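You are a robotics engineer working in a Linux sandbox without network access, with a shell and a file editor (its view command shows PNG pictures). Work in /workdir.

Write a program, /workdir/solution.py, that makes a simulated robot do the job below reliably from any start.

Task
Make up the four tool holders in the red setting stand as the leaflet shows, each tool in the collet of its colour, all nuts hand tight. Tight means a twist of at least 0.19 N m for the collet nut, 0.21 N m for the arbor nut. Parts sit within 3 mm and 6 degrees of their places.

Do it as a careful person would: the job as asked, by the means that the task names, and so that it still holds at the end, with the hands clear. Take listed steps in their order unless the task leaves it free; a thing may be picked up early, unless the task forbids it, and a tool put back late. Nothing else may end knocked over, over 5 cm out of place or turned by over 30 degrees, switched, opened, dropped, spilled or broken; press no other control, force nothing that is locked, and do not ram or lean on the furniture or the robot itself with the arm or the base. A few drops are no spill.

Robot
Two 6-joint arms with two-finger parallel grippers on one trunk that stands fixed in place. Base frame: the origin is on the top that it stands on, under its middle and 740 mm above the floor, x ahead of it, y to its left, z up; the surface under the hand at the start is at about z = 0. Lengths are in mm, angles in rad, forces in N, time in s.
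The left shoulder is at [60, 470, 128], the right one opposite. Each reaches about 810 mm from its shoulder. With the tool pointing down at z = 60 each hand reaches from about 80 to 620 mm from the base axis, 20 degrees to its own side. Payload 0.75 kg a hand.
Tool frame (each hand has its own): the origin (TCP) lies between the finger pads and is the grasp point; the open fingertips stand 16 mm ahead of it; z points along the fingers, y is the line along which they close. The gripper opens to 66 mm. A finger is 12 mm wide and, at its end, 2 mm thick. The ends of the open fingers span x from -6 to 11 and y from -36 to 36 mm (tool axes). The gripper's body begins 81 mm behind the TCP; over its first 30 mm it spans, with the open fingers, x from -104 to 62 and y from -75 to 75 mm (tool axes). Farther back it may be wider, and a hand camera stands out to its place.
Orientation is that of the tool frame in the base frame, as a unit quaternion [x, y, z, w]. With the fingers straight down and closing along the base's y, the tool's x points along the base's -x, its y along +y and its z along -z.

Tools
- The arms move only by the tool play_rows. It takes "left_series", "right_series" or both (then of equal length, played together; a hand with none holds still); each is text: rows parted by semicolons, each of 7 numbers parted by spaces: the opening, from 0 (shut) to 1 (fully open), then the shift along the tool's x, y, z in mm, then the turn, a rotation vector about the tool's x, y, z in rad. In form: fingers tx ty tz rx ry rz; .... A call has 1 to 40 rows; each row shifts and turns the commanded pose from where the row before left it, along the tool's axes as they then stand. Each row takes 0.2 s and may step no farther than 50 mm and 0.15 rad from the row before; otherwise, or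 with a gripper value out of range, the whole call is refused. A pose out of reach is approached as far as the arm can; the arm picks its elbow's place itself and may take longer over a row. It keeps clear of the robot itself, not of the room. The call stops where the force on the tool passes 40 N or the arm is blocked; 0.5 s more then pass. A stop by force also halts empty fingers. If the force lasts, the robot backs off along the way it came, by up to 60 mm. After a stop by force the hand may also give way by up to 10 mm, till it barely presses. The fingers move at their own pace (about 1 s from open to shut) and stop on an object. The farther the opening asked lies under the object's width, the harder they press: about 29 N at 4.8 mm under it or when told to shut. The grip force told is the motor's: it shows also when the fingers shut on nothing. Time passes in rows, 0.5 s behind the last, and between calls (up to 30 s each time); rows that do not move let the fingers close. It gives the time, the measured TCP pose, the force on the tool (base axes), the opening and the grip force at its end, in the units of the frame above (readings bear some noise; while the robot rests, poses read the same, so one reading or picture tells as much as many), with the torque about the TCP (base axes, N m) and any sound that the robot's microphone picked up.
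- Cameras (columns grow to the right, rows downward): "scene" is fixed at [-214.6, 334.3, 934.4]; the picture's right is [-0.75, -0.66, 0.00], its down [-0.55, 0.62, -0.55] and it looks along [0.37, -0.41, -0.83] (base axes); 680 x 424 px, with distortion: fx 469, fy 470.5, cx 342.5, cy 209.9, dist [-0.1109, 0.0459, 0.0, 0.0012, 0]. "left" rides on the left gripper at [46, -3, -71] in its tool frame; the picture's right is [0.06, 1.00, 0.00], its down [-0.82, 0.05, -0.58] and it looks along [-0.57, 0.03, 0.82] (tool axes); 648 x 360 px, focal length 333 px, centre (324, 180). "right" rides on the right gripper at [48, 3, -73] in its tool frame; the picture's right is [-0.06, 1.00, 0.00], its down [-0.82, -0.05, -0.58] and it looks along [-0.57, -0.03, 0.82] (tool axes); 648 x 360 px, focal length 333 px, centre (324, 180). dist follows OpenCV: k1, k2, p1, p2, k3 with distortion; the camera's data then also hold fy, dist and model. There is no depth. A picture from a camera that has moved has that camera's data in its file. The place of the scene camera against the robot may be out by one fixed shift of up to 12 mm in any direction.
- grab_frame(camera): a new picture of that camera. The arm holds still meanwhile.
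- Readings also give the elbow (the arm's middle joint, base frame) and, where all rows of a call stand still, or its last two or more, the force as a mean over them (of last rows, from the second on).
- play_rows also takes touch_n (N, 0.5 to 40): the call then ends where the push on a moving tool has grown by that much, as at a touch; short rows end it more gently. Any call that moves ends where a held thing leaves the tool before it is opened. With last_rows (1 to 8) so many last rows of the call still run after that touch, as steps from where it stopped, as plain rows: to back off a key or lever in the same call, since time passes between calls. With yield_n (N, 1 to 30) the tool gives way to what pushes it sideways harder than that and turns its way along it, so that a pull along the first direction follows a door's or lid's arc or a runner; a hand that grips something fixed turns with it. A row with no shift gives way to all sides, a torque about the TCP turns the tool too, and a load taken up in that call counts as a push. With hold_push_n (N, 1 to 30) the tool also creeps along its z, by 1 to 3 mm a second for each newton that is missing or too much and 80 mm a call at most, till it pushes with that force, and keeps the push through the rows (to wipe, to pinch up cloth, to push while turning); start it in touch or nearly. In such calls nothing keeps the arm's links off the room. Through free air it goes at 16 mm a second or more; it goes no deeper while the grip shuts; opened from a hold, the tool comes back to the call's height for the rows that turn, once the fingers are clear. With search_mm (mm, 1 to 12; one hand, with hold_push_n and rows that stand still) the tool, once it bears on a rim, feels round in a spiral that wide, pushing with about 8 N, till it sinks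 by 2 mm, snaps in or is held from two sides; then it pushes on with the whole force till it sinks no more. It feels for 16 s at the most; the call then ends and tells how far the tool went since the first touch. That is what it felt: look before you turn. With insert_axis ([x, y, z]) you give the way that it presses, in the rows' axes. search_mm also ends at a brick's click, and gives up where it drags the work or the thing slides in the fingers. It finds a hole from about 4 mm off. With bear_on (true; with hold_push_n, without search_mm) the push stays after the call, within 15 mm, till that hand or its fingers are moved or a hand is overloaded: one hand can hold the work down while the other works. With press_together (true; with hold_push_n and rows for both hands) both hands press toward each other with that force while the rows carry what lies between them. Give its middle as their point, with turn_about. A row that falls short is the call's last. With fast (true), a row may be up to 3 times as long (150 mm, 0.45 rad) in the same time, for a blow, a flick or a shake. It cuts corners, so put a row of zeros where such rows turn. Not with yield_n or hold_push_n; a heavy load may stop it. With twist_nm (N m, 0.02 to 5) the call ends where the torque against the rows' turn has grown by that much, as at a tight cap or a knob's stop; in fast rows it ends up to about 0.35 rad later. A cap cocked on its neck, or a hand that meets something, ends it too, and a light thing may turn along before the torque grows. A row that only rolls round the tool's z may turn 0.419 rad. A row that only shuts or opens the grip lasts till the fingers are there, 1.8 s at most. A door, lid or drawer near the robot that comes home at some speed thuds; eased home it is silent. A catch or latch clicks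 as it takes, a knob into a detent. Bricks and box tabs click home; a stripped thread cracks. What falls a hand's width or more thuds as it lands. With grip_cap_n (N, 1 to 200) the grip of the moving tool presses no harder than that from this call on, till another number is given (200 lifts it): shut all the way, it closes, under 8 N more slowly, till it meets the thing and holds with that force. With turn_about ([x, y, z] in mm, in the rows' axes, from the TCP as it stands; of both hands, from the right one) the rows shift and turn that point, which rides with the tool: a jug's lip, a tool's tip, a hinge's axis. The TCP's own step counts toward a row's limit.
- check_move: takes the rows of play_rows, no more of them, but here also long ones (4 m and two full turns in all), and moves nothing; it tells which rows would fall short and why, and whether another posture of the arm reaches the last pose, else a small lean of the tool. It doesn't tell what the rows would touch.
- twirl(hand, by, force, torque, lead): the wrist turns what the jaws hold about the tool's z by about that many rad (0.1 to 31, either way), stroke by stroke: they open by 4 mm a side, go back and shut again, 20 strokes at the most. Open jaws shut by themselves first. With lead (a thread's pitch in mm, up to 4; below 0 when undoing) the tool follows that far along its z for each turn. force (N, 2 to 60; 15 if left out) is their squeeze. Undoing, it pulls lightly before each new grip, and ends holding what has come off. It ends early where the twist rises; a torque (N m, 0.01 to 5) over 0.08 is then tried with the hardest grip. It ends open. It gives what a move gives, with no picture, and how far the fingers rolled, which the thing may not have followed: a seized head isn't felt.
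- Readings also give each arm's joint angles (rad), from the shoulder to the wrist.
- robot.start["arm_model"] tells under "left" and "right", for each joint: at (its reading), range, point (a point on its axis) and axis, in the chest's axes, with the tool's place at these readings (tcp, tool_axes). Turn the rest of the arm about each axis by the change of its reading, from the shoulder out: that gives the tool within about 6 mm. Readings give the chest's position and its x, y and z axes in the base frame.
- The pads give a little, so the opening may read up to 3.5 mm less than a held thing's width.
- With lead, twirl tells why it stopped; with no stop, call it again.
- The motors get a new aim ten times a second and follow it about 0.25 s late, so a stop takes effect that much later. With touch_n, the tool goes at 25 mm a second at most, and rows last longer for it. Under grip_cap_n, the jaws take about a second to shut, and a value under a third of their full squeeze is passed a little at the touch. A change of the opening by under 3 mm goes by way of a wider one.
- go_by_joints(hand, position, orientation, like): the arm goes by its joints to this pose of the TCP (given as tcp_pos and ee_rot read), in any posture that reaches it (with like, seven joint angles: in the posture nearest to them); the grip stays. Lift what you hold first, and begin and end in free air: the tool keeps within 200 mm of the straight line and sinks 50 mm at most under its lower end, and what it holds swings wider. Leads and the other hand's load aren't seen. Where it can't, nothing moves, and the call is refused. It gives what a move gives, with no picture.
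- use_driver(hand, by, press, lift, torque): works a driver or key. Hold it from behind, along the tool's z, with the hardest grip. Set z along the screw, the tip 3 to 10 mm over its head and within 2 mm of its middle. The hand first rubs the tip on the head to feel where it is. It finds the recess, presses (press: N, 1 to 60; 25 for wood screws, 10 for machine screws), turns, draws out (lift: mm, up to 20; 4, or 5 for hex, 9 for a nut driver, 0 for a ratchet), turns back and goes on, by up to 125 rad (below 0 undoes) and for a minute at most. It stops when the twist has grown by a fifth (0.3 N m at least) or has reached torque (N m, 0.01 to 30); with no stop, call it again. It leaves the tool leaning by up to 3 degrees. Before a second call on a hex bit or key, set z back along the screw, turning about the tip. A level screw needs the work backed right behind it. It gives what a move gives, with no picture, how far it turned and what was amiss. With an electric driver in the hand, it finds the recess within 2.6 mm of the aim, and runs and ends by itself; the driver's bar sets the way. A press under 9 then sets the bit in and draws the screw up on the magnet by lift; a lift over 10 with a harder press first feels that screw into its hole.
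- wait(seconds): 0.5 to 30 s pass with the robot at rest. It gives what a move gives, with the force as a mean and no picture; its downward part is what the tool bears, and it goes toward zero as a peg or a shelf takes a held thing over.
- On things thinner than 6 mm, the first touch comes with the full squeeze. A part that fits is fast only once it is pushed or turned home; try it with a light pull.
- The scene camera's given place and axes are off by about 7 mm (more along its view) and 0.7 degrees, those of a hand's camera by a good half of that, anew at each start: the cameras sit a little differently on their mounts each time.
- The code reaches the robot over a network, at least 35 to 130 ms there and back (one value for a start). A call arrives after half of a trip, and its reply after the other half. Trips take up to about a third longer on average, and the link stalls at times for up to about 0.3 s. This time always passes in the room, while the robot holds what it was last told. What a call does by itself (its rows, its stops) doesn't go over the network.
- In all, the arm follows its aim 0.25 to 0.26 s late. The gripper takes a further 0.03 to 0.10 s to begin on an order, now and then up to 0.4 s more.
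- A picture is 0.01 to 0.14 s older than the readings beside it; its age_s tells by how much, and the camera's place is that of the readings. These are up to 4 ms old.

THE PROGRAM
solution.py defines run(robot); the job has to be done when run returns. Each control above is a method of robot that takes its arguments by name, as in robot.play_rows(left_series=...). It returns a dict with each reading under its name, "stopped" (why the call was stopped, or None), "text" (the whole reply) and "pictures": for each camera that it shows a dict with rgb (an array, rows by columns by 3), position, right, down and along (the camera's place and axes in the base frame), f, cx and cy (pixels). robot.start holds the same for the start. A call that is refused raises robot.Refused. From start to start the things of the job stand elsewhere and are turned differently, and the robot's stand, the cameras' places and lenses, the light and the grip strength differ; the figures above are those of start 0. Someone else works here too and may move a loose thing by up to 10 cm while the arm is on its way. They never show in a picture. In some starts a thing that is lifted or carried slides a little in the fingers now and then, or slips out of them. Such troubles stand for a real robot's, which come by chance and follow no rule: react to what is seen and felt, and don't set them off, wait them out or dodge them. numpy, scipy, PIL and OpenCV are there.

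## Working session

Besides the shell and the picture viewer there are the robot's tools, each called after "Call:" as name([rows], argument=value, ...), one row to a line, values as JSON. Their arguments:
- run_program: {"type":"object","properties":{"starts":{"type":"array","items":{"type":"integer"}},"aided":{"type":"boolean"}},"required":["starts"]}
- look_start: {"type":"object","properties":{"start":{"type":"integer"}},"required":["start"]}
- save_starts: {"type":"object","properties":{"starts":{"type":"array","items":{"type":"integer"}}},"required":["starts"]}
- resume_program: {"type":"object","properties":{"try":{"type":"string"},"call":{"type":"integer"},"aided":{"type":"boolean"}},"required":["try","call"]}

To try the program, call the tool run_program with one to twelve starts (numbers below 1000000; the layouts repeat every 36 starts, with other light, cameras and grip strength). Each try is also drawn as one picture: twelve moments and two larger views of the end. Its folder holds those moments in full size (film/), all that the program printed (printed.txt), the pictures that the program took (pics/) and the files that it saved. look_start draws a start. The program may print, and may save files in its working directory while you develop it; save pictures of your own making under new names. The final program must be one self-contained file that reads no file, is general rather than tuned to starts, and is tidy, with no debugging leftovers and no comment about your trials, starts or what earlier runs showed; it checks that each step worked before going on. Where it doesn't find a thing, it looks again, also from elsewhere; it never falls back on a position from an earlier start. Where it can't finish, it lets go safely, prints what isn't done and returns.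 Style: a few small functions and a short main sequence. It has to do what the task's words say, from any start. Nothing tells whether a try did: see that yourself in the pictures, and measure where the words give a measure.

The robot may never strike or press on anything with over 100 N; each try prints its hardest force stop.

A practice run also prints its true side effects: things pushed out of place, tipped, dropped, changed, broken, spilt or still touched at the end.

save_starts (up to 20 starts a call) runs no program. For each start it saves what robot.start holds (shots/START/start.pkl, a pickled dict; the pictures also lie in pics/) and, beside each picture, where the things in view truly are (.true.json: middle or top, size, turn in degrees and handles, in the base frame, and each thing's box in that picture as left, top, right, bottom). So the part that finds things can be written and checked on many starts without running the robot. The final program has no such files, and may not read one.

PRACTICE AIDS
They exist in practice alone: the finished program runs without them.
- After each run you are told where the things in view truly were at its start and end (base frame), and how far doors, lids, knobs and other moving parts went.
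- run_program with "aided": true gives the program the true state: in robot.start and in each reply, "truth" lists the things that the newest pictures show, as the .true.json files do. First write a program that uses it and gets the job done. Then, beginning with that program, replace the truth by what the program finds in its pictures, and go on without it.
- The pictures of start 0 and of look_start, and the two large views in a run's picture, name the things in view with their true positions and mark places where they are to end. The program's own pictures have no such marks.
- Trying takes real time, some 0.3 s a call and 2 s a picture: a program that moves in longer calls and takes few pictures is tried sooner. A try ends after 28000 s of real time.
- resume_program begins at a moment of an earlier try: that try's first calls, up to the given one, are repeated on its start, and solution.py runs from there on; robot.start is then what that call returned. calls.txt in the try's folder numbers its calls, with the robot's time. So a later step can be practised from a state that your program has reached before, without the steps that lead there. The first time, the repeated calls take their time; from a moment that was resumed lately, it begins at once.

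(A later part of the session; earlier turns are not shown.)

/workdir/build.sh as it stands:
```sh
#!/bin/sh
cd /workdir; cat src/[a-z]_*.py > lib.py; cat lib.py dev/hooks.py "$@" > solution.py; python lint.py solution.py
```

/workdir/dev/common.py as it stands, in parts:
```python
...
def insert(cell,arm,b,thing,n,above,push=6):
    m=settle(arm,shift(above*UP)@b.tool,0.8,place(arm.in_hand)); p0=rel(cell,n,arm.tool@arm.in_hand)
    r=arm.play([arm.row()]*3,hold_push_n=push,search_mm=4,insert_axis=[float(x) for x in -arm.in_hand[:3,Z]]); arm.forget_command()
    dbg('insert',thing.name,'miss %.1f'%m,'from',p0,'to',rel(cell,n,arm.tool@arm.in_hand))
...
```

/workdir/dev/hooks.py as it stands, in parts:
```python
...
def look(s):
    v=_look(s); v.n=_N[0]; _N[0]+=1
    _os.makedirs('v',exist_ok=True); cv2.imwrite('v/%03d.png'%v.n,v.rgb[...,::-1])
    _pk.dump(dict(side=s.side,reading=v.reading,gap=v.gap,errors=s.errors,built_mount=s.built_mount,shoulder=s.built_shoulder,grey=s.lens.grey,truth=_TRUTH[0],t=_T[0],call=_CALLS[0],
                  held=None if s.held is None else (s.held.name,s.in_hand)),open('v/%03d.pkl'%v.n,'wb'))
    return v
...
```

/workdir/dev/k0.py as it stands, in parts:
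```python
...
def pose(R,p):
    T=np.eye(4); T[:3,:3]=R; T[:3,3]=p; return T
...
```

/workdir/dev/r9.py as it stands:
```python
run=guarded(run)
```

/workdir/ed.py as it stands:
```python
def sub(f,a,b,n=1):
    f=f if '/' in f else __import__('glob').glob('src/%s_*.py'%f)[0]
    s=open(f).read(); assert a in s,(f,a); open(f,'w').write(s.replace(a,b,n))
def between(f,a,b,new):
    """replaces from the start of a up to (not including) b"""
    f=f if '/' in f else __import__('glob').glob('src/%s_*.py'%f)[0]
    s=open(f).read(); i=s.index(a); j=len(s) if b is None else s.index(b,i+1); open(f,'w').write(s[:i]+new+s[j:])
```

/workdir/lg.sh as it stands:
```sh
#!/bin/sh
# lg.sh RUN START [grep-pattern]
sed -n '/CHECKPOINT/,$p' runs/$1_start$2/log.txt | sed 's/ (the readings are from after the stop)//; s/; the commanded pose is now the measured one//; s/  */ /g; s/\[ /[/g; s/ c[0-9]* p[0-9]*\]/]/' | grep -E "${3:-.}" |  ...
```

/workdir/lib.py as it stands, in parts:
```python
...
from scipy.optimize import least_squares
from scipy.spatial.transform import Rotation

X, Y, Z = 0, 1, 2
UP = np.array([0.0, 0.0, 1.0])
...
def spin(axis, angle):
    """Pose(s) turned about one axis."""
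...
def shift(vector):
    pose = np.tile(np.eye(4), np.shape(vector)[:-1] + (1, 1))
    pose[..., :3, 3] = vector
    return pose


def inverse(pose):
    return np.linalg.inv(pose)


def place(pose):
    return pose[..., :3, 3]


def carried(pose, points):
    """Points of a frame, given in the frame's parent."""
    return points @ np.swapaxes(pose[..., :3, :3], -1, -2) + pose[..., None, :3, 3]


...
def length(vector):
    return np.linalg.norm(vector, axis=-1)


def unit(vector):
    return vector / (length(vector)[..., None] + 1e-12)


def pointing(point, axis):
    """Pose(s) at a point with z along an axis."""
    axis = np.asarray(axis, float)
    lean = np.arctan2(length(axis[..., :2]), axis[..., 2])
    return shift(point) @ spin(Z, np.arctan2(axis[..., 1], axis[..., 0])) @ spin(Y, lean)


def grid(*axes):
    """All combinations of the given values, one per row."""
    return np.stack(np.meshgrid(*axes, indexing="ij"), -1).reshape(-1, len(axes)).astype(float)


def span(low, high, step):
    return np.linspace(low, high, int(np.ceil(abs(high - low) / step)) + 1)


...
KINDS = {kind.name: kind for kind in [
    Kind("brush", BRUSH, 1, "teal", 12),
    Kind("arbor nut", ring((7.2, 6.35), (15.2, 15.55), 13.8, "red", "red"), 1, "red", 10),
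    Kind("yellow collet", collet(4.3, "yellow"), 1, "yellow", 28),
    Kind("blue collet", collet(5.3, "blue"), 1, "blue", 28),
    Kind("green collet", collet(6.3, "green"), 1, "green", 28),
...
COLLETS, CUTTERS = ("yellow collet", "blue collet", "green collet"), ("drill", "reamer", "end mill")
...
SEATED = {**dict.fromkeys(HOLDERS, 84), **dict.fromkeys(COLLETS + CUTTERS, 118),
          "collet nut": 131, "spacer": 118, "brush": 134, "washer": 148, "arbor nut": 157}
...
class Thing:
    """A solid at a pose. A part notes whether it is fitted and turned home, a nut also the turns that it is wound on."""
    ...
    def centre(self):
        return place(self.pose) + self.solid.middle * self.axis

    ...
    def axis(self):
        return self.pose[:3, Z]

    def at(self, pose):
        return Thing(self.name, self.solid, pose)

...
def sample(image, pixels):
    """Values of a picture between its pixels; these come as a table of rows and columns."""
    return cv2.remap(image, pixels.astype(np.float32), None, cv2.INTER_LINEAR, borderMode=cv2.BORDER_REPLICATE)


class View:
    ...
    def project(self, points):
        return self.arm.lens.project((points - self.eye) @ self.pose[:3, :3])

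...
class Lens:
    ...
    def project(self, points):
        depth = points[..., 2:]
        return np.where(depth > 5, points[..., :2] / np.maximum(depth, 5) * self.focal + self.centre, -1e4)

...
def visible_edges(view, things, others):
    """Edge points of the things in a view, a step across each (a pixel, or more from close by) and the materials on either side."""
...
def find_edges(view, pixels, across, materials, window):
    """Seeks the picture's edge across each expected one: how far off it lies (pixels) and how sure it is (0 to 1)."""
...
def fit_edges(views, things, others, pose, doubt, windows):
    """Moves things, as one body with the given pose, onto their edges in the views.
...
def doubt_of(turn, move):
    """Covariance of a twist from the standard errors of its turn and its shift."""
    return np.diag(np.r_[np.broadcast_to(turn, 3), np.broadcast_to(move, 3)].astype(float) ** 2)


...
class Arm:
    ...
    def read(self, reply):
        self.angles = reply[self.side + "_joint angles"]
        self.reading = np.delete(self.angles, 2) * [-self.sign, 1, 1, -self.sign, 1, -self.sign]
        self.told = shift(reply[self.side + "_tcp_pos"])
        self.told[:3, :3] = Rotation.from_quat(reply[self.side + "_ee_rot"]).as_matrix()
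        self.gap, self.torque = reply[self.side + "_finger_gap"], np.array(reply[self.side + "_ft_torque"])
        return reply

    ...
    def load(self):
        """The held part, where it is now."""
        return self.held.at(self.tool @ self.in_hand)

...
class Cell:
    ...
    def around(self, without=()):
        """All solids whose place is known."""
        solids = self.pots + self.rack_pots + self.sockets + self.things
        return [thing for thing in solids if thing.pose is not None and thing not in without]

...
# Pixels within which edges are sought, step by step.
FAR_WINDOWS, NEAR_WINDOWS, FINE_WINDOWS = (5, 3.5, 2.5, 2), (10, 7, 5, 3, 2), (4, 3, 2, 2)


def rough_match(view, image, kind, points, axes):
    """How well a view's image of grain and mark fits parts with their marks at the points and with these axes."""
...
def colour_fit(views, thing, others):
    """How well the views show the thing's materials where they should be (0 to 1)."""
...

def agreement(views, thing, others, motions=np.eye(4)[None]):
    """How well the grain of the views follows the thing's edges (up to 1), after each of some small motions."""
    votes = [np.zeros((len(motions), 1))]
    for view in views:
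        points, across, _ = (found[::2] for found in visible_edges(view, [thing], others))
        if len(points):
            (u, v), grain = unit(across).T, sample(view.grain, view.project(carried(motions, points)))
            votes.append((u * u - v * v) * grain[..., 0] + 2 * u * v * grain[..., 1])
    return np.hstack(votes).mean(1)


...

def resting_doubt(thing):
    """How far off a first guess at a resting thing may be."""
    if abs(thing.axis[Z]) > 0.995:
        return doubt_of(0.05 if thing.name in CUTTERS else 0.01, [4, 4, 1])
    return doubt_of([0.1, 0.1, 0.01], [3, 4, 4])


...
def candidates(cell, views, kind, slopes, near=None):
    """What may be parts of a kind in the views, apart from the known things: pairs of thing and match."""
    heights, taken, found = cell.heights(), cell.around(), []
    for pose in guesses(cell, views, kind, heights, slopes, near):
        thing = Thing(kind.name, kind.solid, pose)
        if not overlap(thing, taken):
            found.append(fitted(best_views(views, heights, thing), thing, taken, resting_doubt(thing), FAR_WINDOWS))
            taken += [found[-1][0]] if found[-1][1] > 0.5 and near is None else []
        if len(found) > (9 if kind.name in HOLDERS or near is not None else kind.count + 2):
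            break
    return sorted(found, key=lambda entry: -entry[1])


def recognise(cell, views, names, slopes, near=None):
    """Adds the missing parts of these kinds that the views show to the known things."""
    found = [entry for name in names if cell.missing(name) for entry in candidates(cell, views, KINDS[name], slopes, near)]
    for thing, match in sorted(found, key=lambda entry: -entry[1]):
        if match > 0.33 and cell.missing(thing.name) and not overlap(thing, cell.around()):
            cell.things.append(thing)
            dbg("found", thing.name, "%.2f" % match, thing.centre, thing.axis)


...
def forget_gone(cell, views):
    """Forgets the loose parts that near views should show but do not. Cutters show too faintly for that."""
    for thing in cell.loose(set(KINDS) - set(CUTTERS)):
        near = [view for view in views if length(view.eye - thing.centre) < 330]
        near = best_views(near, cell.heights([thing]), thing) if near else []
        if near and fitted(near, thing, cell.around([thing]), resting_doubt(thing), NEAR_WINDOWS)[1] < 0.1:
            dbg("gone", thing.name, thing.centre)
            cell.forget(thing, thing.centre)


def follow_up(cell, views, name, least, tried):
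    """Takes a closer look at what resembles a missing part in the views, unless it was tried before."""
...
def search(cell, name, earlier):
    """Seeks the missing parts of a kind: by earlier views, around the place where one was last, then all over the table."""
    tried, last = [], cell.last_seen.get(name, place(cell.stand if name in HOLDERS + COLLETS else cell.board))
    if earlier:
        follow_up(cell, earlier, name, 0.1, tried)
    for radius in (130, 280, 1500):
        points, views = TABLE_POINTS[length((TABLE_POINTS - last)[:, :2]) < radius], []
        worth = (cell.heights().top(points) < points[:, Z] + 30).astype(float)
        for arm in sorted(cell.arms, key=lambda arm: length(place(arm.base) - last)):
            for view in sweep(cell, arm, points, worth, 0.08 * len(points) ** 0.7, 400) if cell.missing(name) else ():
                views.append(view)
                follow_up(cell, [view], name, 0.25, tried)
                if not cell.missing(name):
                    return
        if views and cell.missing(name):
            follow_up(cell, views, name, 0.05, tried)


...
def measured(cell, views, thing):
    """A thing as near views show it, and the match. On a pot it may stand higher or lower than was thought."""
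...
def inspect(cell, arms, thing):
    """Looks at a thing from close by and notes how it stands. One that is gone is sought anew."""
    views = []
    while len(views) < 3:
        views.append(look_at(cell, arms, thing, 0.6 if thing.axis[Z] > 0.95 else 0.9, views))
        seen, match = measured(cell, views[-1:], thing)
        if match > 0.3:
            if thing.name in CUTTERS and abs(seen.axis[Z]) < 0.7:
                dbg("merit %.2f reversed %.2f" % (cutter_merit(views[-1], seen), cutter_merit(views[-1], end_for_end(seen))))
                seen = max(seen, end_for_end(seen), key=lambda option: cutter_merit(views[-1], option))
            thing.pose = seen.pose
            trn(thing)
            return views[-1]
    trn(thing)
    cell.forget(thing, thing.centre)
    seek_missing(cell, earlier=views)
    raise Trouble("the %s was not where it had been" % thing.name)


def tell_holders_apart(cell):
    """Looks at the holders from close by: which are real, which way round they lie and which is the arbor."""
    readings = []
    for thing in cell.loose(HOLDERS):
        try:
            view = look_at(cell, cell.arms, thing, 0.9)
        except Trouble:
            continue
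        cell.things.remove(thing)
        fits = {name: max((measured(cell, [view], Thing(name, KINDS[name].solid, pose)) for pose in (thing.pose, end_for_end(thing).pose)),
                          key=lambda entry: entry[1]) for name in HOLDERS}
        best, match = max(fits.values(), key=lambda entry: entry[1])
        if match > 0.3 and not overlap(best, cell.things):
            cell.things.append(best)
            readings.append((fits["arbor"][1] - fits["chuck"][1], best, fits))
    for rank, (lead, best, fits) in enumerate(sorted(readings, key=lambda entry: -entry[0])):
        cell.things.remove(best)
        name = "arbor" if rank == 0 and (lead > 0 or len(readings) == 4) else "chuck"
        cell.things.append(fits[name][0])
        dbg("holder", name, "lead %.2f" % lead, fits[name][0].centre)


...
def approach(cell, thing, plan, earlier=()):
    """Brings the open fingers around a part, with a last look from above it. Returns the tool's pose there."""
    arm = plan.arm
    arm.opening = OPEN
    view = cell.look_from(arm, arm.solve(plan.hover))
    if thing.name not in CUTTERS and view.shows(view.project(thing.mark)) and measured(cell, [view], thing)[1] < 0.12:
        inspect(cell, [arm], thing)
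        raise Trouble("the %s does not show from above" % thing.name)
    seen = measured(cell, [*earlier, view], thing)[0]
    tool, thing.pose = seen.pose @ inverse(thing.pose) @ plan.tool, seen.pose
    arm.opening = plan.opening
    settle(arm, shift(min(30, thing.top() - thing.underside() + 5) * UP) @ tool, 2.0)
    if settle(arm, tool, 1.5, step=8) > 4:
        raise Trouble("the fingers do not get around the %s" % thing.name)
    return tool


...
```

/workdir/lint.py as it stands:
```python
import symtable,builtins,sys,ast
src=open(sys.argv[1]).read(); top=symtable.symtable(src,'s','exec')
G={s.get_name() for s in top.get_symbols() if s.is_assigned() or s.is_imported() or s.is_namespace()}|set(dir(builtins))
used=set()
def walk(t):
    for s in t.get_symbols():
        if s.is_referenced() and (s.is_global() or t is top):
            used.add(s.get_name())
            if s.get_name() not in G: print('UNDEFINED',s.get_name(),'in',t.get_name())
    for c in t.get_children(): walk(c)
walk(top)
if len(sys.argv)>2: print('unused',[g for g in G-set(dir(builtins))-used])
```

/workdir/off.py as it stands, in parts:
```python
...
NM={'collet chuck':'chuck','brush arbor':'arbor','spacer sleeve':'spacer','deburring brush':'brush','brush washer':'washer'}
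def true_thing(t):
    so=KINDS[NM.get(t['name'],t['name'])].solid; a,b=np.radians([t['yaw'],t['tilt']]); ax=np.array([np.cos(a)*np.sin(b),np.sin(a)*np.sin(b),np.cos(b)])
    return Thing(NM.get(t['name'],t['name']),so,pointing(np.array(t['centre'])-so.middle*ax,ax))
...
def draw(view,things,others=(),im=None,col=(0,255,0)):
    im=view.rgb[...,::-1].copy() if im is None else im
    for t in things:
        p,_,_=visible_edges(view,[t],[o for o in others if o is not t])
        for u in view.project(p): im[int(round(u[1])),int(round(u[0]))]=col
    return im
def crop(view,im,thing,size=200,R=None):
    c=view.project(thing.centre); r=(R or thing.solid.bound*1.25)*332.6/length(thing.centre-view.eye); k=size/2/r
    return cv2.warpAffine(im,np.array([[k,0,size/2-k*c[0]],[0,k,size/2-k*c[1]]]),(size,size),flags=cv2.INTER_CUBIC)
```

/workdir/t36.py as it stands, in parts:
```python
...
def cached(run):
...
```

```bash
cd /workdir; cat > t71.py <<'E'
import pickle,numpy as np,collections
R=pickle.load(open('tmp/surv.pkl','rb'))
np.set_printoptions(suppress=True,precision=2,linewidth=220)
def new(e,col=0):
    s,c=e[5]
    if not len(s): return 0
    return np.exp(np.log(s[:,col]+1e-3).mean())*min(1,c/0.7)
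def new2(e):
    s,c=e[5]
    if not len(s): return 0
    return np.exp(np.log(np.sort(s[:,0])[-2:]+1e-3).mean())*min(1,c/0.7)
def new3(e):
    s,c=e[5]
    if not len(s): return 0
    return s[:,0].mean()*min(1,c/0.7)
for nm,f in (('old',lambda e:e[2]),('geo',new),('top2',new2),('mean',new3),('norefit',lambda e:new(e,2))):
    print('==',nm)
    for grp in (['chuck','arbor'],['collet nut'],['drill','reamer','end mill'],['yellow collet','blue collet','green collet'],['washer'],['spacer'],['brush','arbor nut']):
        T=collections.defaultdict(float)
        for e in R:
            if e[1] in grp and e[3]=='T': k=(e[0],e[1],tuple((e[4][:2,3]/30).round())); T[k]=max(T[k],f(e))
        print(grp[0][:8].ljust(8),len(T),'T',np.sort(list(T.values()))[:9],'X',np.sort([f(e) for e in R if e[1] in grp and e[3] in 'xo'])[::-1][:5],'W',np.sort([f(e) for e in R if e[1] in grp and e[3] in 'w'])[::-1][:4])
E
python t71.py
```

```text
== old
chuck    90 T [0.17 0.32 0.33 0.33 0.34 0.35 0.36 0.39 0.39] X [0.15 0.14 0.13 0.12 0.12] W [0.49 0.49 0.46 0.45]
collet n 69 T [0.32 0.34 0.42 0.45 0.45 0.47 0.47 0.47 0.47] X [] W []
drill    55 T [0.1  0.32 0.34 0.36 0.37 0.4  0.45 0.52 0.56] X [0.79 0.72 0.66 0.56 0.51] W [0.56 0.41 0.37 0.37]
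yellow c 64 T [0.4  0.42 0.42 0.44 0.45 0.49 0.51 0.52 0.53] X [0.73 0.71 0.68 0.29 0.17] W []
washer   23 T [0.7  0.71 0.76 0.76 0.76 0.77 0.79 0.8  0.82] X [0.49 0.48 0.46 0.41 0.39] W []
spacer   22 T [0.19 0.51 0.55 0.56 0.59 0.62 0.62 0.64 0.66] X [0.83 0.16] W []
brush    31 T [0.57 0.6  0.63 0.63 0.64 0.65 0.66 0.67 0.68] X [0.85 0.82 0.81 0.81 0.81] W []
== geo
chuck    90 T [0.14 0.21 0.23 0.23 0.23 0.23 0.24 0.27 0.27] X [0.21 0.15 0.13 0.09 0.05] W [0.36 0.33 0.32 0.31]
collet n 69 T [0.35 0.41 0.43 0.44 0.46 0.46 0.47 0.5  0.5 ] X [] W []
drill    55 T [0.   0.05 0.08 0.09 0.1  0.13 0.14 0.15 0.15] X [0.35 0.29 0.28 0.27 0.26] W [0.14 0.13 0.13 0.09]
yellow c 64 T [0.29 0.37 0.41 0.41 0.41 0.42 0.42 0.43 0.44] X [0.59 0.56 0.45 0.23 0.13] W []
washer   23 T [0.42 0.46 0.55 0.57 0.59 0.61 0.62 0.64 0.65] X [0.41 0.4  0.4  0.36 0.36] W []
spacer   22 T [0.16 0.33 0.43 0.43 0.46 0.53 0.53 0.55 0.57] X [0.63 0.17] W []
brush    31 T [0.55 0.55 0.56 0.58 0.59 0.59 0.59 0.61 0.62] X [0.63 0.63 0.62 0.62 0.61] W []
== top2
chuck    90 T [0.18 0.23 0.23 0.24 0.25 0.27 0.28 0.3  0.31] X [0.21 0.15 0.13 0.1  0.05] W [0.42 0.38 0.36 0.34]
collet n 69 T [0.46 0.47 0.47 0.48 0.51 0.52 0.52 0.53 0.53] X [] W []
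drill    55 T [0.   0.06 0.08 0.1  0.12 0.14 0.16 0.16 0.16] X [0.48 0.3  0.3  0.29 0.28] W [0.14 0.14 0.13 0.13]
yellow c 64 T [0.37 0.42 0.43 0.44 0.44 0.48 0.48 0.49 0.49] X [0.62 0.57 0.51 0.32 0.22] W []
washer   23 T [0.57 0.6  0.64 0.65 0.65 0.66 0.66 0.66 0.66] X [0.45 0.44 0.42 0.4  0.39] W []
spacer   22 T [0.16 0.42 0.55 0.58 0.58 0.6  0.61 0.61 0.61] X [0.67 0.18] W []
brush    31 T [0.55 0.58 0.59 0.59 0.61 0.61 0.62 0.67 0.67] X [0.66 0.65 0.63 0.63 0.62] W []
== mean
chuck    90 T [0.15 0.22 0.23 0.23 0.23 0.26 0.26 0.27 0.28] X [0.2  0.15 0.13 0.09 0.05] W [0.36 0.34 0.32 0.31]
collet n 69 T [0.38 0.42 0.45 0.46 0.47 0.47 0.47 0.5  0.5 ] X [] W []
drill    55 T [0.   0.05 0.1  0.12 0.13 0.14 0.14 0.16 0.17] X [0.38 0.29 0.28 0.27 0.26] W [0.15 0.14 0.13 0.13]
yellow c 64 T [0.33 0.37 0.42 0.42 0.43 0.43 0.44 0.45 0.45] X [0.59 0.56 0.46 0.25 0.16] W []
washer   23 T [0.5  0.51 0.57 0.58 0.59 0.61 0.62 0.64 0.65] X [0.41 0.4  0.4  0.36 0.36] W []
spacer   22 T [0.16 0.36 0.48 0.48 0.48 0.53 0.53 0.55 0.57] X [0.63 0.17] W []
brush    31 T [0.55 0.55 0.57 0.58 0.59 0.59 0.6  0.6  0.62] X [0.63 0.63 0.62 0.62 0.61] W []
== norefit
chuck    90 T [0.12 0.21 0.21 0.22 0.23 0.23 0.23 0.23 0.24] X [0.21 0.15 0.13 0.1  0.05] W [0.35 0.3  0.3  0.3 ]
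collet n 69 T [0.34 0.37 0.39 0.4  0.42 0.43 0.43 0.45 0.45] X [] W []
drill    55 T [0.   0.05 0.08 0.08 0.1  0.11 0.12 0.13 0.13] X [0.34 0.27 0.27 0.26 0.24] W [0.14 0.13 0.11 0.08]
yellow c 64 T [0.29 0.37 0.39 0.4  0.4  0.4  0.4  0.41 0.41] X [0.54 0.52 0.44 0.22 0.13] W []
washer   23 T [0.38 0.42 0.52 0.54 0.55 0.56 0.57 0.57 0.59] X [0.4  0.4  0.38 0.36 0.35] W []
spacer   22 T [0.15 0.32 0.42 0.42 0.47 0.47 0.5  0.52 0.52] X [0.63 0.15] W []
brush    31 T [0.48 0.52 0.53 0.54 0.57 0.58 0.58 0.58 0.59] X [0.63 0.62 0.62 0.61 0.61] W []
```

```bash
cd /workdir; cat > tmp/new1.py <<'E'
def evidence(view, thing, others):
    """How well a view shows a thing's edges (0 to 1). Unless it is slim, every direction counts, so one long edge will not do."""
    points, across, materials = visible_edges(view, [thing], others)
    if len(points) < 10:
        return 0.0
    pixels, (u, v) = view.project(points), unit(across).T
    off, sure = find_edges(view, pixels, across, materials, 2)
    grain = sample(view.grain, pixels[None])[0]
    votes = (sure * (np.abs(off) < 1.2) + (u * u - v * v) * grain[:, 0] + 2 * u * v * grain[:, 1]) / 2
    along, count = view.project(thing.centre + thing.axis) - view.project(thing.centre), 1 if thing.name in CUTTERS else 4
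    sector = np.round((np.arctan2(v, u) - np.arctan2(along[1], along[0])) / (np.pi / 4)).astype(int) % count
    shares = np.bincount(sector, votes, count) / (np.bincount(sector, minlength=count) + 2)
    return np.prod(np.maximum(shares, 0) + 0.01) ** (1 / count)
E
cat > t72.py <<'E'
# look benchmark
from t36 import *
import multiprocessing as mp
exec(open('tmp/new1.py').read())
def work(run):
    out=[]
    try: cell,sv,views=cached(run)
    except Exception as e: return out
    for line in open('runs/%s/log.txt'%run):
        m=re.search(r'\] look ([a-z ]+) pic \[(\d+)\] match (\d\.\d+) \[.*\] at \[(.*)\] \[(.*)\]',line)
        if not m or int(m[2])>=len(views): continue
        name,v=m[1],views[int(m[2])]; t=Thing(name,KINDS[name].solid,pointing(np.array(m[4].split(),float),unit(np.array(m[5].split(),float))))
        T=[(true_thing(x),x) for x in v.info['truth'] or [] if NM.get(x['name'],x['name']) in KINDS]
        if not T: continue
        d,o,r=min([(length(t.centre-o.centre)+20*(o.name!=name),o,r) for o,r in T],key=lambda e:e[0])
        others=cell.around()
        if t.centre[2]>60 and any(t in [t] and length((place(p.pose)-t.centre)[:2])<12 for p in cell.pots):
            p=min(cell.pots,key=lambda p:length((place(p.pose)-t.centre)[:2]))
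            others=others+[Thing(x.name,x.solid,p.pose@shift(SEATED[x.name]*UP)) for x,_ in T if x is not o and length((x.centre-o.centre)[:2])<8 and x.centre[2]>60]
        mid=shift(t.solid.middle*UP); t=t.at(fit_edges([v],[t],others,t.pose@mid,doubt_of(0.01,0.5),(2,))[0]@inverse(mid))
        out.append((run,v.n,name,float(m[3]),evidence(v,t,others),colour_fit([v],t,others),o.name==name and d<16,t.centre,t.axis,d,r['tilt']))
    return out
if __name__=='__main__':
    runs=[d[5:] for d in sorted(glob.glob('runs/0*')) if d[5:8]>='023' and os.path.exists(d+'/cal.pkl')]
    R=sum(mp.Pool(2).map(work,runs,1),[]); pickle.dump(R,open('tmp/look.pkl','wb')); print(len(R))
E
time python t72.py
cat > t73.py <<'E'
import pickle,numpy as np,collections
R=pickle.load(open('tmp/look.pkl','rb'))
np.set_printoptions(suppress=True,precision=2,linewidth=220)
for name in sorted({e[2] for e in R}):
  for onpot in (0,1):
    L=[e for e in R if e[2]==name and (e[7][2]>95 or name in('chuck','arbor') and e[8][2]>.95)==onpot]
    best={}
    for e in L:
        if e[6] and e[3]>=best.get(e[:2],e)[3]: best[e[:2]]=e
    T=list(best.values())
    if not T: continue
    new=lambda e:e[4]*min(1,e[5]/0.7)
    print(name[:10].ljust(10),onpot,len(T),'old',np.percentile([e[3] for e in T],[0,5,15,50]),'new',np.percentile([new(e) for e in T],[0,5,15,50]),'X old',np.sort([e[3] for e in L if e[9]>45])[::-1][:3],'new',np.sort([new(e) for e in L if e[9]>45])[::-1][:3])
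E
python t73.py
```

```text
1529
arbor      0 52 old [0.27 0.46 0.53 0.6 ] new [0.12 0.22 0.28 0.4 ] X old [0.27 0.25 0.24] new [0.2  0.18 0.18]
arbor      1 67 old [0.   0.   0.4  0.56] new [0.   0.   0.42 0.49] X old [0.29 0.09 0.  ] new [0.05 0.03 0.  ]
arbor nut  0 8 old [0.55 0.55 0.55 0.61] new [0.55 0.56 0.57 0.6 ] X old [0.76 0.74 0.73] new [0.67 0.66 0.66]
arbor nut  1 2 old [0.78 0.78 0.79 0.8 ] new [0.69 0.69 0.69 0.7 ] X old [] new []
blue colle 0 44 old [0.49 0.57 0.63 0.72] new [0.38 0.53 0.57 0.64] X old [] new []
blue colle 1 17 old [0.6  0.66 0.69 0.74] new [0.52 0.55 0.63 0.67] X old [] new []
brush      0 30 old [0.57 0.62 0.65 0.69] new [0.54 0.56 0.57 0.61] X old [] new []
brush      1 13 old [0.6  0.6  0.62 0.65] new [0.5  0.5  0.51 0.52] X old [] new []
chuck      0 191 old [0.23 0.42 0.47 0.57] new [0.14 0.23 0.31 0.4 ] X old [0.36 0.15 0.  ] new [0.21 0.2  0.02]
chuck      1 163 old [0.33 0.47 0.52 0.59] new [0.29 0.45 0.48 0.54] X old [0.25 0.02 0.  ] new [0.07 0.03 0.  ]
collet nut 0 130 old [0.29 0.41 0.48 0.57] new [0.42 0.47 0.53 0.58] X old [0.48 0.45 0.44] new [0.17 0.14 0.1 ]
collet nut 1 44 old [0.25 0.28 0.42 0.57] new [0.24 0.32 0.47 0.56] X old [] new []
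drill      0 30 old [0.37 0.42 0.48 0.64] new [0.32 0.44 0.47 0.56] X old [0.43 0.39 0.38] new [0.42 0.38 0.37]
drill      1 20 old [0.52 0.52 0.53 0.57] new [0.29 0.42 0.47 0.52] X old [] new []
end mill   0 25 old [0.18 0.25 0.45 0.71] new [0.23 0.24 0.39 0.65] X old [0. 0. 0.] new [0. 0. 0.]
end mill   1 14 old [0.46 0.51 0.54 0.62] new [0.42 0.45 0.48 0.54] X old [] new []
green coll 0 46 old [0.37 0.43 0.49 0.61] new [0.16 0.17 0.22 0.56] X old [] new []
green coll 1 16 old [0.5  0.53 0.56 0.61] new [0.48 0.54 0.59 0.61] X old [] new []
reamer     0 18 old [0.39 0.48 0.66 0.78] new [0.   0.31 0.52 0.66] X old [0. 0. 0.] new [0. 0. 0.]
reamer     1 17 old [0.54 0.56 0.61 0.66] new [0.31 0.31 0.42 0.59] X old [] new []
spacer     0 26 old [0.38 0.39 0.43 0.51] new [0.46 0.46 0.49 0.53] X old [] new []
spacer     1 15 old [0.29 0.3  0.4  0.53] new [0.34 0.4  0.47 0.53] X old [] new []
washer     0 26 old [0.57 0.65 0.7  0.78] new [0.6  0.62 0.65 0.7 ] X old [0.75 0.75 0.75] new [0.17 0.14 0.13]
washer     1 12 old [0.48 0.5  0.58 0.65] new [0.51 0.54 0.59 0.63] X old [] new []
yellow col 0 39 old [0.29 0.59 0.64 0.71] new [0.38 0.51 0.59 0.64] X old [0. 0. 0.] new [0. 0. 0.]
yellow col 1 17 old [0.33 0.51 0.61 0.69] new [0.44 0.58 0.62 0.65] X old [] new []
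real	1m32.396s
user	2m50.126s
sys	0m3.938s
```

```bash
cd /workdir; cp -r src tmp/src_027; cat ed.py; cat > tmp/e67.py <<'E'
import sys; sys.path.insert(0,'.'); from ed import *
between('h','def agreement(','def resting_doubt(','''def alignment(view, pixels, across):
    """How well the view's grain runs along edges that are expected at some pixels (up to 1)."""
    (u, v), grain = unit(across).T, sample(view.grain, pixels)
    return (u * u - v * v) * grain[..., 0] + 2 * u * v * grain[..., 1]


def nudged(views, thing, others):
    """A lying thing, shifted and turned a little so that its outline, not the gleams on it, will be fitted."""
    steps = grid(span(-9, 9, 1.5), span(-9, 9, 1.5), [0], span(-0.125, 0.125, 0.025))
    motions = shift(thing.centre + steps[:, :3]) @ spin(Z, steps[:, 3]) @ shift(-thing.centre)
    votes = [np.zeros((len(motions), 1))]
    for view in views:
        points, across, _ = (found[::2] for found in visible_edges(view, [thing], others))
        votes += [alignment(view, view.project(carried(motions, points)), across)] if len(points) else []
    return thing.at(motions[np.argmax(np.hstack(votes).mean(1) - 0.003 * length(steps * [1, 1, 1, 50]))] @ thing.pose)


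def moved_onto(views, thing, others, doubt, windows):
    middle = shift(thing.solid.middle * UP)
    return thing.at(fit_edges(views, [thing], others, thing.pose @ middle, doubt, windows)[0] @ inverse(middle))


def evidence(view, thing, others):
    """How well a view shows a thing's edges (0 to 1). Unless it is slim, each direction counts, so one long edge will not do."""
    points, across, materials = visible_edges(view, [thing], others)
    if len(points) < 10:
        return 0.01
    pixels, along = view.project(points), view.project(thing.centre + thing.axis) - view.project(thing.centre)
    off, sure = find_edges(view, pixels, across, materials, 2)
    votes = (sure * (np.abs(off) < 1.2) + alignment(view, pixels[None], across)[0]) / 2
    if thing.name in CUTTERS:
        return max(0.01, 0.7 * votes.mean())
    direction = np.round((np.arctan2(*across.T) - np.arctan2(*along)) / (np.pi / 4)).astype(int) % 4
    return gmean(np.maximum(np.bincount(direction, votes, 4) / (np.bincount(direction, minlength=4) + 2), 0) + 0.01)


def fitted(views, thing, others, doubt, windows):
    """The thing moved onto its edges, and how well it then matches the views (0 to 1). These may disagree a little."""
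    if abs(thing.axis[Z]) < 0.95:
        thing, windows = nudged(views, thing, others), FINE_WINDOWS
    thing = moved_onto(views, thing, others, doubt, windows)
    each = [evidence(view, moved_onto([view], thing, others, doubt_of(0.03, 1.5), (4, 2)) if len(views) > 1 else thing, others) for view in views]
    return thing, gmean(each or [0.01]) * min(1.0, colour_fit(views, thing, others) / 0.7)


''')
sub('a','from scipy.spatial.transform import Rotation\n','from scipy.spatial.transform import Rotation\nfrom scipy.stats import gmean\n')
sub('h','''FINE_WINDOWS = (5, 3.5, 2.5, 2), (10, 7, 5, 3, 2), (4, 3, 2, 2)
''','''FINE_WINDOWS = (5, 3.5, 2.5, 2), (10, 7, 5, 3, 2), (4, 3, 2, 2)
# Matches below which a part counts as absent, above which it counts as found, and above which there is no doubt.
ABSENT, FOUND, CERTAIN = 0.07, 0.2, 0.35
''')
sub('h','found[-1][1] > 0.5 and','found[-1][1] > CERTAIN and')
sub('h','if match > 0.33 and','if match > FOUND and')
sub('h','NEAR_WINDOWS)[1] < 0.1:','NEAR_WINDOWS)[1] < ABSENT:')
sub('h','follow_up(cell, earlier, name, 0.1, tried)','follow_up(cell, earlier, name, ABSENT, tried)')
sub('h','follow_up(cell, [view], name, 0.25, tried)','follow_up(cell, [view], name, 2 * ABSENT, tried)')
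sub('h','follow_up(cell, views, name, 0.05, tried)','follow_up(cell, views, name, ABSENT / 2, tried)')
sub('j','''        if match > 0.3:
            if thing.name in CUTTERS''','''        if match > FOUND:
            if thing.name in CUTTERS''')
sub('j','if match > 0.3 and not overlap','if match > FOUND and not overlap')
sub('j','measured(cell, [view], thing)[1] < 0.12','measured(cell, [view], thing)[1] < ABSENT')
E
python tmp/e67.py; ./build.sh dev/r9.py; ./lg.sh 027 28 "green|TROUBLE" 200 | grep -v "\] fit " | tail -30
```

```text
def sub(f,a,b,n=1):
    f=f if '/' in f else __import__('glob').glob('src/%s_*.py'%f)[0]
    s=open(f).read(); assert a in s,(f,a); open(f,'w').write(s.replace(a,b,n))
def between(f,a,b,new):
    """replaces from the start of a up to (not including) b"""
    f=f if '/' in f else __import__('glob').glob('src/%s_*.py'%f)[0]
    s=open(f).read(); i=s.index(a); j=len(s) if b is None else s.index(b,i+1); open(f,'w').write(s[:i]+new+s[j:])
UNDEFINED self in top
UNDEFINED self in top
UNDEFINED points in top
[869.1] look green collet pic [123] match 0.48 [-0.36 -0.49 0.01] at [192.18 -551.66 10.41] [0.89 -0.44 0.07]
[869.1] TRUE green collet [217.0, -557.0, 11.0] yaw 37.0 tilt 82 [-7.0, 29.0]
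[869.1] TROUBLE there is no way to take the green collet
[875.2] look green collet pic [124] match 0.45 [0.47 0.1 -0.06] at [192.59 -551.69 10.17] [0.9 -0.43 0.08]
[875.2] TRUE green collet [217.0, -557.0, 11.0] yaw 37.0 tilt 82 [-7.0, 29.0]
[875.2] TROUBLE there is no way to take the green collet
[881.0] look green collet pic [125] match 0.50 [-0.17 0.24 0.02] at [192.52 -551.25 10.25] [0.89 -0.45 0.08]
[881.0] TRUE green collet [217.0, -557.0, 11.0] yaw 37.0 tilt 82 [-7.0, 29.0]
[881.0] TROUBLE there is no way to take the green collet
[887.0] look green collet pic [126] match 0.58 [-0.17 0.21 -0. ] at [192.35 -551.04 10.25] [0.89 -0.45 0.08]
[887.0] TRUE green collet [217.0, -557.0, 11.0] yaw 37.0 tilt 82 [-7.0, 29.0]
[887.0] TROUBLE there is no way to take the green collet
[892.8] look green collet pic [127] match 0.59 [-0.44 -0.37 0.02] at [191.97 -551.28 10.32] [0.89 -0.45 0.08]
[892.8] TRUE green collet [217.0, -557.0, 11.0] yaw 37.0 tilt 82 [-7.0, 29.0]
[892.8] TROUBLE there is no way to take the green collet
[898.7] look green collet pic [128] match 0.50 [1.09 -0.26 -0. ] at [192.88 -551.91 10.3 ] [0.9 -0.43 0.08]
[898.7] TRUE green collet [217.0, -557.0, 11.0] yaw 37.0 tilt 82 [-7.0, 29.0]
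[898.7] TROUBLE there is no way to take the green collet
[905.0] look green collet pic [129] match 0.62 [-0.92 0.85 0.04] at [192.08 -550.77 10.47] [0.89 -0.45 0.07]
[905.0] TRUE green collet [217.0, -557.0, 11.0] yaw 37.0 tilt 82 [-7.0, 29.0]
[905.0] TROUBLE there is no way to take the green collet
[910.8] look green collet pic [130] match 0.58 [1.02 0.41 -0. ] at [193.15 -550.29 10.45] [0.89 -0.45 0.07]
[910.8] TRUE green collet [217.0, -557.0, 11.0] yaw 37.0 tilt 82 [-7.0, 29.0]
[910.8] TROUBLE there is no way to take the green collet
[916.8] look green collet pic [131] match 0.37 [0.28 2.47 0.03] at [193.32 -548. 10.58] [0.89 -0.44 0.07]
[916.8] TRUE green collet [217.0, -557.0, 11.0] yaw 37.0 tilt 82 [-7.0, 29.0]
[916.8] TROUBLE there is no way to take the green collet
[922.7] look green collet pic [132] match 0.49 [0.13 0.29 -0.01] at [193.43 -547.77 10.55] [0.9 -0.44 0.07]
[922.7] TRUE green collet [217.0, -557.0, 11.0] yaw 37.0 tilt 82 [-7.0, 29.0]
[922.7] TROUBLE there is no way to take the green collet
```

```bash
cd /workdir; cat > t74.py <<'E'
from t36 import *
cell,sv,views=cached('027_start28')
t=Thing('green collet',KINDS['green collet'].solid,pointing(np.array([192.5,-551,10.3]),unit(np.array([.89,-.45,.08]))))
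ims=[]
for n in (123,126,129,131):
    v=views[n]; s,m=fitted([v],t,cell.around(),resting_doubt(t),NEAR_WINDOWS); print(n,m,s.centre,s.axis)
    ims.append(crop(v,draw(v,[s]),s,330,R=60))
cv2.imwrite('tmp/a.png',np.hstack(ims))
print(cell.board, carried(inverse(cell.board),t.centre[None]))
E
python t74.py
```

```text
123 0.11803043690255563 [ 207.25 -559.04   11.12] [ 0.89 -0.45  0.07]
126 0.2851120808770888 [ 207.28 -558.71   10.71] [ 0.9  -0.44  0.07]
129 0.28591522678637116 [ 207.31 -557.87   11.44] [ 0.89 -0.45  0.07]
131 0.1624046762269058 [ 207.29 -558.14   11.01] [ 0.89 -0.45  0.08]
[[   1.     -0.02    0.    332.  ]
 [   0.02    1.      0.   -420.  ]
 [   0.      0.      1.      0.  ]
 [   0.      0.      0.      1.  ]] [[-126.87 -136.41   11.65]]
```

View /workdir/tmp/a.png

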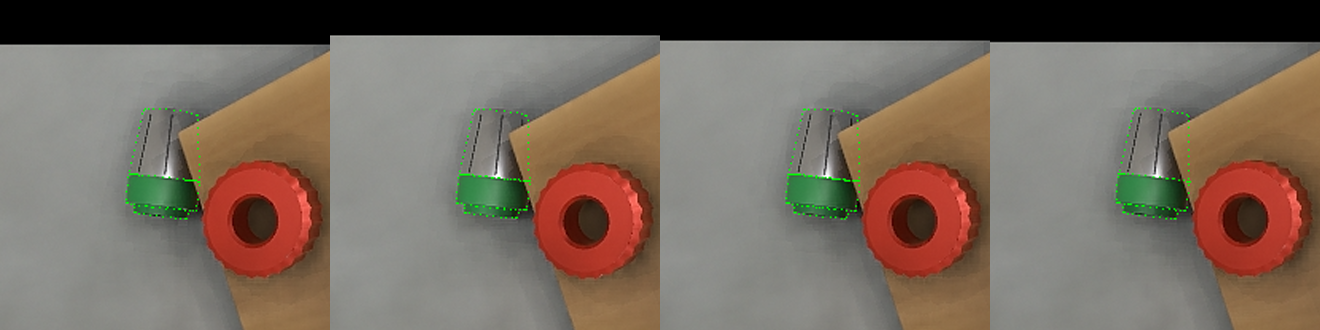

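```bash
cd /workdir; cat > tmp/e68.py <<'E'
import sys; sys.path.insert(0,'.'); from ed import *
sub('h','''    return gmean(np.maximum(np.bincount(direction, votes, 4) / (np.bincount(direction, minlength=4) + 2), 0) + 0.01)
''','''    counts = np.bincount(direction, minlength=4)
    return gmean(np.maximum(np.bincount(direction, votes, 4) / (counts + 2), 0) + 0.01, weights=np.clip(counts, [15, 0, 15, 0], 15))
''')
E
python tmp/e68.py; ./build.sh dev/r9.py; python t74.py; sed -i 's/^exec(open.*//' t72.py; python t72.py; python t73.py | grep -E "arbor  |chuck|green|nut|washer"
```

```text
UNDEFINED self in top
UNDEFINED self in top
UNDEFINED points in top
123 0.2703378077429079 [ 207.25 -559.04   11.12] [ 0.89 -0.45  0.07]
126 0.3454765701383319 [ 207.28 -558.71   10.71] [ 0.9  -0.44  0.07]
129 0.3534539702911583 [ 207.31 -557.87   11.44] [ 0.89 -0.45  0.07]
131 0.30412925789061435 [ 207.29 -558.14   11.01] [ 0.89 -0.45  0.08]
[[   1.     -0.02    0.    332.  ]
 [   0.02    1.      0.   -420.  ]
 [   0.      0.      1.      0.  ]
 [   0.      0.      0.      1.  ]] [[-126.87 -136.41   11.65]]
1529
arbor      0 52 old [0.27 0.46 0.53 0.6 ] new [0.12 0.22 0.29 0.4 ] X old [0.27 0.25 0.24] new [0.2  0.18 0.18]
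arbor      1 67 old [0.   0.   0.4  0.56] new [0.   0.   0.42 0.49] X old [0.29 0.09 0.  ] new [0.05 0.03 0.  ]
arbor nut  0 8 old [0.55 0.55 0.55 0.61] new [0.55 0.56 0.57 0.6 ] X old [0.76 0.74 0.73] new [0.67 0.66 0.66]
arbor nut  1 2 old [0.78 0.78 0.79 0.8 ] new [0.69 0.69 0.69 0.7 ] X old [] new []
chuck      0 191 old [0.23 0.42 0.47 0.57] new [0.14 0.23 0.31 0.4 ] X old [0.36 0.15 0.  ] new [0.22 0.2  0.03]
chuck      1 163 old [0.33 0.47 0.52 0.59] new [0.29 0.45 0.48 0.54] X old [0.25 0.02 0.  ] new [0.07 0.03 0.  ]
collet nut 0 130 old [0.29 0.41 0.48 0.57] new [0.42 0.47 0.53 0.58] X old [0.48 0.45 0.44] new [0.18 0.14 0.09]
collet nut 1 44 old [0.25 0.28 0.42 0.57] new [0.24 0.32 0.47 0.56] X old [] new []
green coll 0 46 old [0.37 0.43 0.49 0.61] new [0.27 0.28 0.3  0.56] X old [] new []
green coll 1 16 old [0.5  0.53 0.56 0.61] new [0.48 0.54 0.59 0.61] X old [] new []
washer     0 26 old [0.57 0.65 0.7  0.78] new [0.6  0.62 0.65 0.7 ] X old [0.75 0.75 0.75] new [0.22 0.2  0.19]
washer     1 12 old [0.48 0.5  0.58 0.65] new [0.51 0.54 0.59 0.63] X old [] new []
```

```bash
cd /workdir; ./lg.sh 027 22 "drill|TROUBLE|slid|felt|not in|settle" 220 | grep -v "\] fit " | awk '/PLAN drill/{f=1} f' | head -90
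```

```text
[729.7] PLAN drill cost 4.5 take 1.8 from [446.81 -352.55 55.31] to [291.99 158.45 118. ] [0. 0. 1.]
[734.3] look drill pic [93, 94] match 0.64 [-0.13 0.17 0.1 ] at [447.44 -353.43 7.93] [-0.02 0.02 1. ]
[736.1] settle 1 [-0.2 -0.86 -2.62]
[737.6] settle 1 [-0.63 -0.41 -0.52]
[738.8] gripped drill right h 74 tilt -48 gap 4.8
[740.7] load drill pic 95 share 0.28 gap 4.8 [-0.15 0.02 -0.17 0.53 0.2 0.68]
[740.7] TRUE drill [450.0, -353.0, 111.0] yaw -87.0 tilt 1 [63.0, 158.0]
[754.6] load drill pic 96 share 0.67 gap 4.8 [0.02 -0.01 0.02 -0.7 0.09 -0.29]
[754.6] TRUE drill [293.0, 157.0, 208.0] yaw -178.0 tilt 2 [160.0, 255.0]
[756.6] settle 2 [0.29 0.24 -0.86]
[757.9] slid to 27 [0.39 0.79 31. ]
[759.3] slid to 21 [0.56 -0.05 29.18]
[778.9] felt in [3.86 6.5 0.37]
[778.9] not in [3.67 7.37 0.44]
[778.9] TRUE drill [295.0, 159.0, 165.0] yaw -179.0 tilt 2 [118.0, 213.0]
[782.8] load drill pic 97 share 0.58 gap 4.5 [0.35 -0.05 0.39 -1.34 -0.4 -1.55]
[782.8] TRUE drill [293.0, 156.0, 211.0] yaw -178.0 tilt 4 [163.0, 258.0]
[790.6] settle 8 [-0.36 -0.9 -2.93]
[791.9] slid to 25 [-0.83 -0.1 33.74]
[798.8] felt in [2.69 6.41 -0.82]
[799.7] slid to 0 [1. 5.36 15.98]
[818.5] felt in [3.55 11.31 -0.72]
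[818.5] not in [3.3 11.53 -0.72]
[818.5] TRUE drill [295.0, 161.0, 165.0] yaw -176.0 tilt 6 [118.0, 213.0]
[822.3] load drill pic 98 share 0.62 gap 4.1 [0.26 -0.03 0.3 -0.73 -0.31 -0.97]
[822.3] TRUE drill [294.0, 155.0, 213.0] yaw -176.0 tilt 9 [165.0, 261.0]
[824.4] settle 2 [-0.44 -0.08 -0.55]
[825.5] slid to 27 [0.72 -0.21 32.94]
[840.9] felt in [0.74 11.23 -1.56]
[840.9] not in [1.17 10.45 -1.63]
[840.9] TRUE drill [295.0, 163.0, 166.0] yaw -175.0 tilt 6 [118.0, 213.0]
[842.8] TROUBLE the drill does not go in
[859.9] load drill pic 99 share 0.63 gap 4.0 [0.12 -0.03 0.14 0.05 -0.08 -0.4 ]
[859.9] TRUE drill [452.0, -358.0, 101.0] yaw -76.0 tilt 9 [53.0, 149.0]
[861.1] settle 1 [0.72 -0.22 -0.35]
[862.4] slid to 10 [-0.93 0.91 13.94]
[863.8] slid to 4 [-1.77 1.95 12.9 ]
[886.6] felt in [2.75 7.26 -34.89]
[886.6] not in [3. 7.16 -34.89]
[886.6] TRUE drill [467.0, -354.0, 33.0] yaw -77.0 tilt 53 [0.0, 66.0]
[891.2] load drill pic 100 share 0.19 gap 3.3 [0.01 -0. 0.02 0.3 -0. 0.1 ]
[891.2] TRUE drill [467.0, -360.0, 112.0] yaw -75.0 tilt 52 [78.0, 145.0]
[896.1] settle 5 [0.04 0.53 0.78]
[897.4] slid to 11 [0.22 1.02 11.08]
[898.7] slid to 0 [-0.67 0.24 0.55]
[898.7] TRUE drill [466.0, -361.0, 68.0] yaw -76.0 tilt 52 [34.0, 102.0]
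[909.3] look drill pic [101] match 0.00 [0.2 1.93 0.19] at [447.46 -352.89 8.2 ] [-0.01 0.01 1. ]
[913.3] look drill pic [102] match 0.00 [-0.68 1.33 0.01] at [446.05 -352.87 8.01] [0. -0. 1.]
[917.7] look drill pic [103] match 0.00 [0.39 0.24 0. ] at [447.33 -354.11 8. ] [-0. -0. 1.]
[917.7] TRUE drill [526.0, -261.0, 4.0] yaw 66.0 tilt 90 [-1.0, 10.0]
[917.7] SEARCH drill
[917.7] follow up drill 0.53 [521.43 -264.12 3.64]
[924.5] found drill 0.56 [492.79 -238.53 27.27] [0.71 -0.49 -0.5 ]
[924.5] TROUBLE the drill was not where it had been
[934.5] look drill pic [106] match 0.00 [-7.01 -4.87 -0.32] at [452.76 -219.1 50.94] [0.7 -0.51 -0.5 ]
[937.9] look drill pic [107] match 0.38 [1.97 4.65 -0.26] at [463.75 -206.29 50.12] [0.65 -0.58 -0.49]
[937.9] TRUE drill [526.0, -261.0, 4.0] yaw 66.0 tilt 90 [-1.0, 10.0]
[937.9] PLAN drill cost 13.4 take 6.3 from [494.76 -233.87 27.01] to [291.99 158.45 118. ] [0. 0. 1.]
[948.7] look drill pic [107, 108] match 0.18 [-0.35 -0.07 -0.38] at [463. -206.45 49.28] [0.66 -0.58 -0.48]
[950.0] settle 1 [1.45 0.01 -1.55]
[956.1] settle 6 [-0.29 -0.36 1.35]
[957.5] gripped drill right h 62 tilt -75 gap 0.2
[957.5] TROUBLE the fingers missed the drill
[967.0] look drill pic [109] match 0.00 [-7.37 -7.33 0. ] at [455.93 -213.4 49.25] [0.66 -0.59 -0.48]
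[972.3] look drill pic [110] match 0.35 [0.42 1.22 -0.06] at [463.8 -204.69 49.09] [0.65 -0.59 -0.47]
[972.3] TRUE drill [526.0, -261.0, 4.0] yaw 66.0 tilt 90 [-1.0, 10.0]
[972.3] PLAN drill cost 13.5 take 6.4 from [494.84 -232.72 26.57] to [291.99 158.45 118. ] [0. 0. 1.]
[979.2] look drill pic [110, 111] match 0.17 [-0.39 -0.77 -1.55] at [462.77 -205.61 46.81] [0.67 -0.59 -0.46]
[980.5] settle 1 [1.25 -0.46 -0.25]
[982.0] settle 1 [-0.51 0.43 -0.44]
[983.2] gripped drill right h 62 tilt -75 gap 0.3
[983.2] TROUBLE the fingers missed the drill
[992.2] look drill pic [112] match 0.00 [-8.75 -5.97 -0.08] at [454.49 -210.94 46.59] [0.66 -0.6 -0.46]
[997.4] look drill pic [113] match 0.34 [0.3 0.2 0.12] at [463.67 -204.97 47.22] [0.65 -0.6 -0.47]
[997.4] TRUE drill [526.0, -261.0, 4.0] yaw 66.0 tilt 90 [-1.0, 10.0]
[997.4] PLAN drill cost 13.5 take 6.4 from [494.75 -233.3 25.13] to [291.99 158.45 118. ] [0. 0. 1.]
[1004.5] look drill pic [113, 114] match 0.15 [-1.55 -0.67 0.32] at [460.75 -207.1 47.37] [0.68 -0.57 -0.46]
[1005.8] settle 1 [0.29 0.29 -0.73]
[1007.4] settle 1 [-0.48 -0.2 -1.38]
[1008.6] gripped drill right h 62 tilt -75 gap 0.0
[1008.6] TROUBLE the fingers missed the drill
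[1017.2] look drill pic [115] match 0.00 [-6.66 -7.09 -0.91] at [455.06 -212.63 45.9 ] [0.66 -0.6 -0.45]
[1021.4] look drill pic [116] match 0.00 [-10.26 -0.73 0.3 ] at [449.86 -208.42 47.45] [0.7 -0.55 -0.46]
[1027.0] look drill pic [117] match 0.39 [-2.84 -6.41 -0.06] at [454.93 -217.94 47.69] [0.75 -0.47 -0.47]
[1027.0] TRUE drill [525.0, -262.0, 4.0] yaw 66.0 tilt 90 [-1.0, 9.0]
[1027.0] PLAN drill cost 13.6 take 6.5 from [490.37 -240.38 25.4 ] to [291.99 158.45 118. ] [0. 0. 1.]
[1033.1] look drill pic [117, 118] match 0.35 [-0.19 -0.33 0.81] at [454.71 -218.87 49.05] [0.75 -0.46 -0.48]
[1034.9] settle 1 [0.02 1.21 -2.49]
[1038.3] settle 3 [1.16 -0.73 -0.59]
[1039.7] gripped drill right h 62 tilt -75 gap 0.0
```

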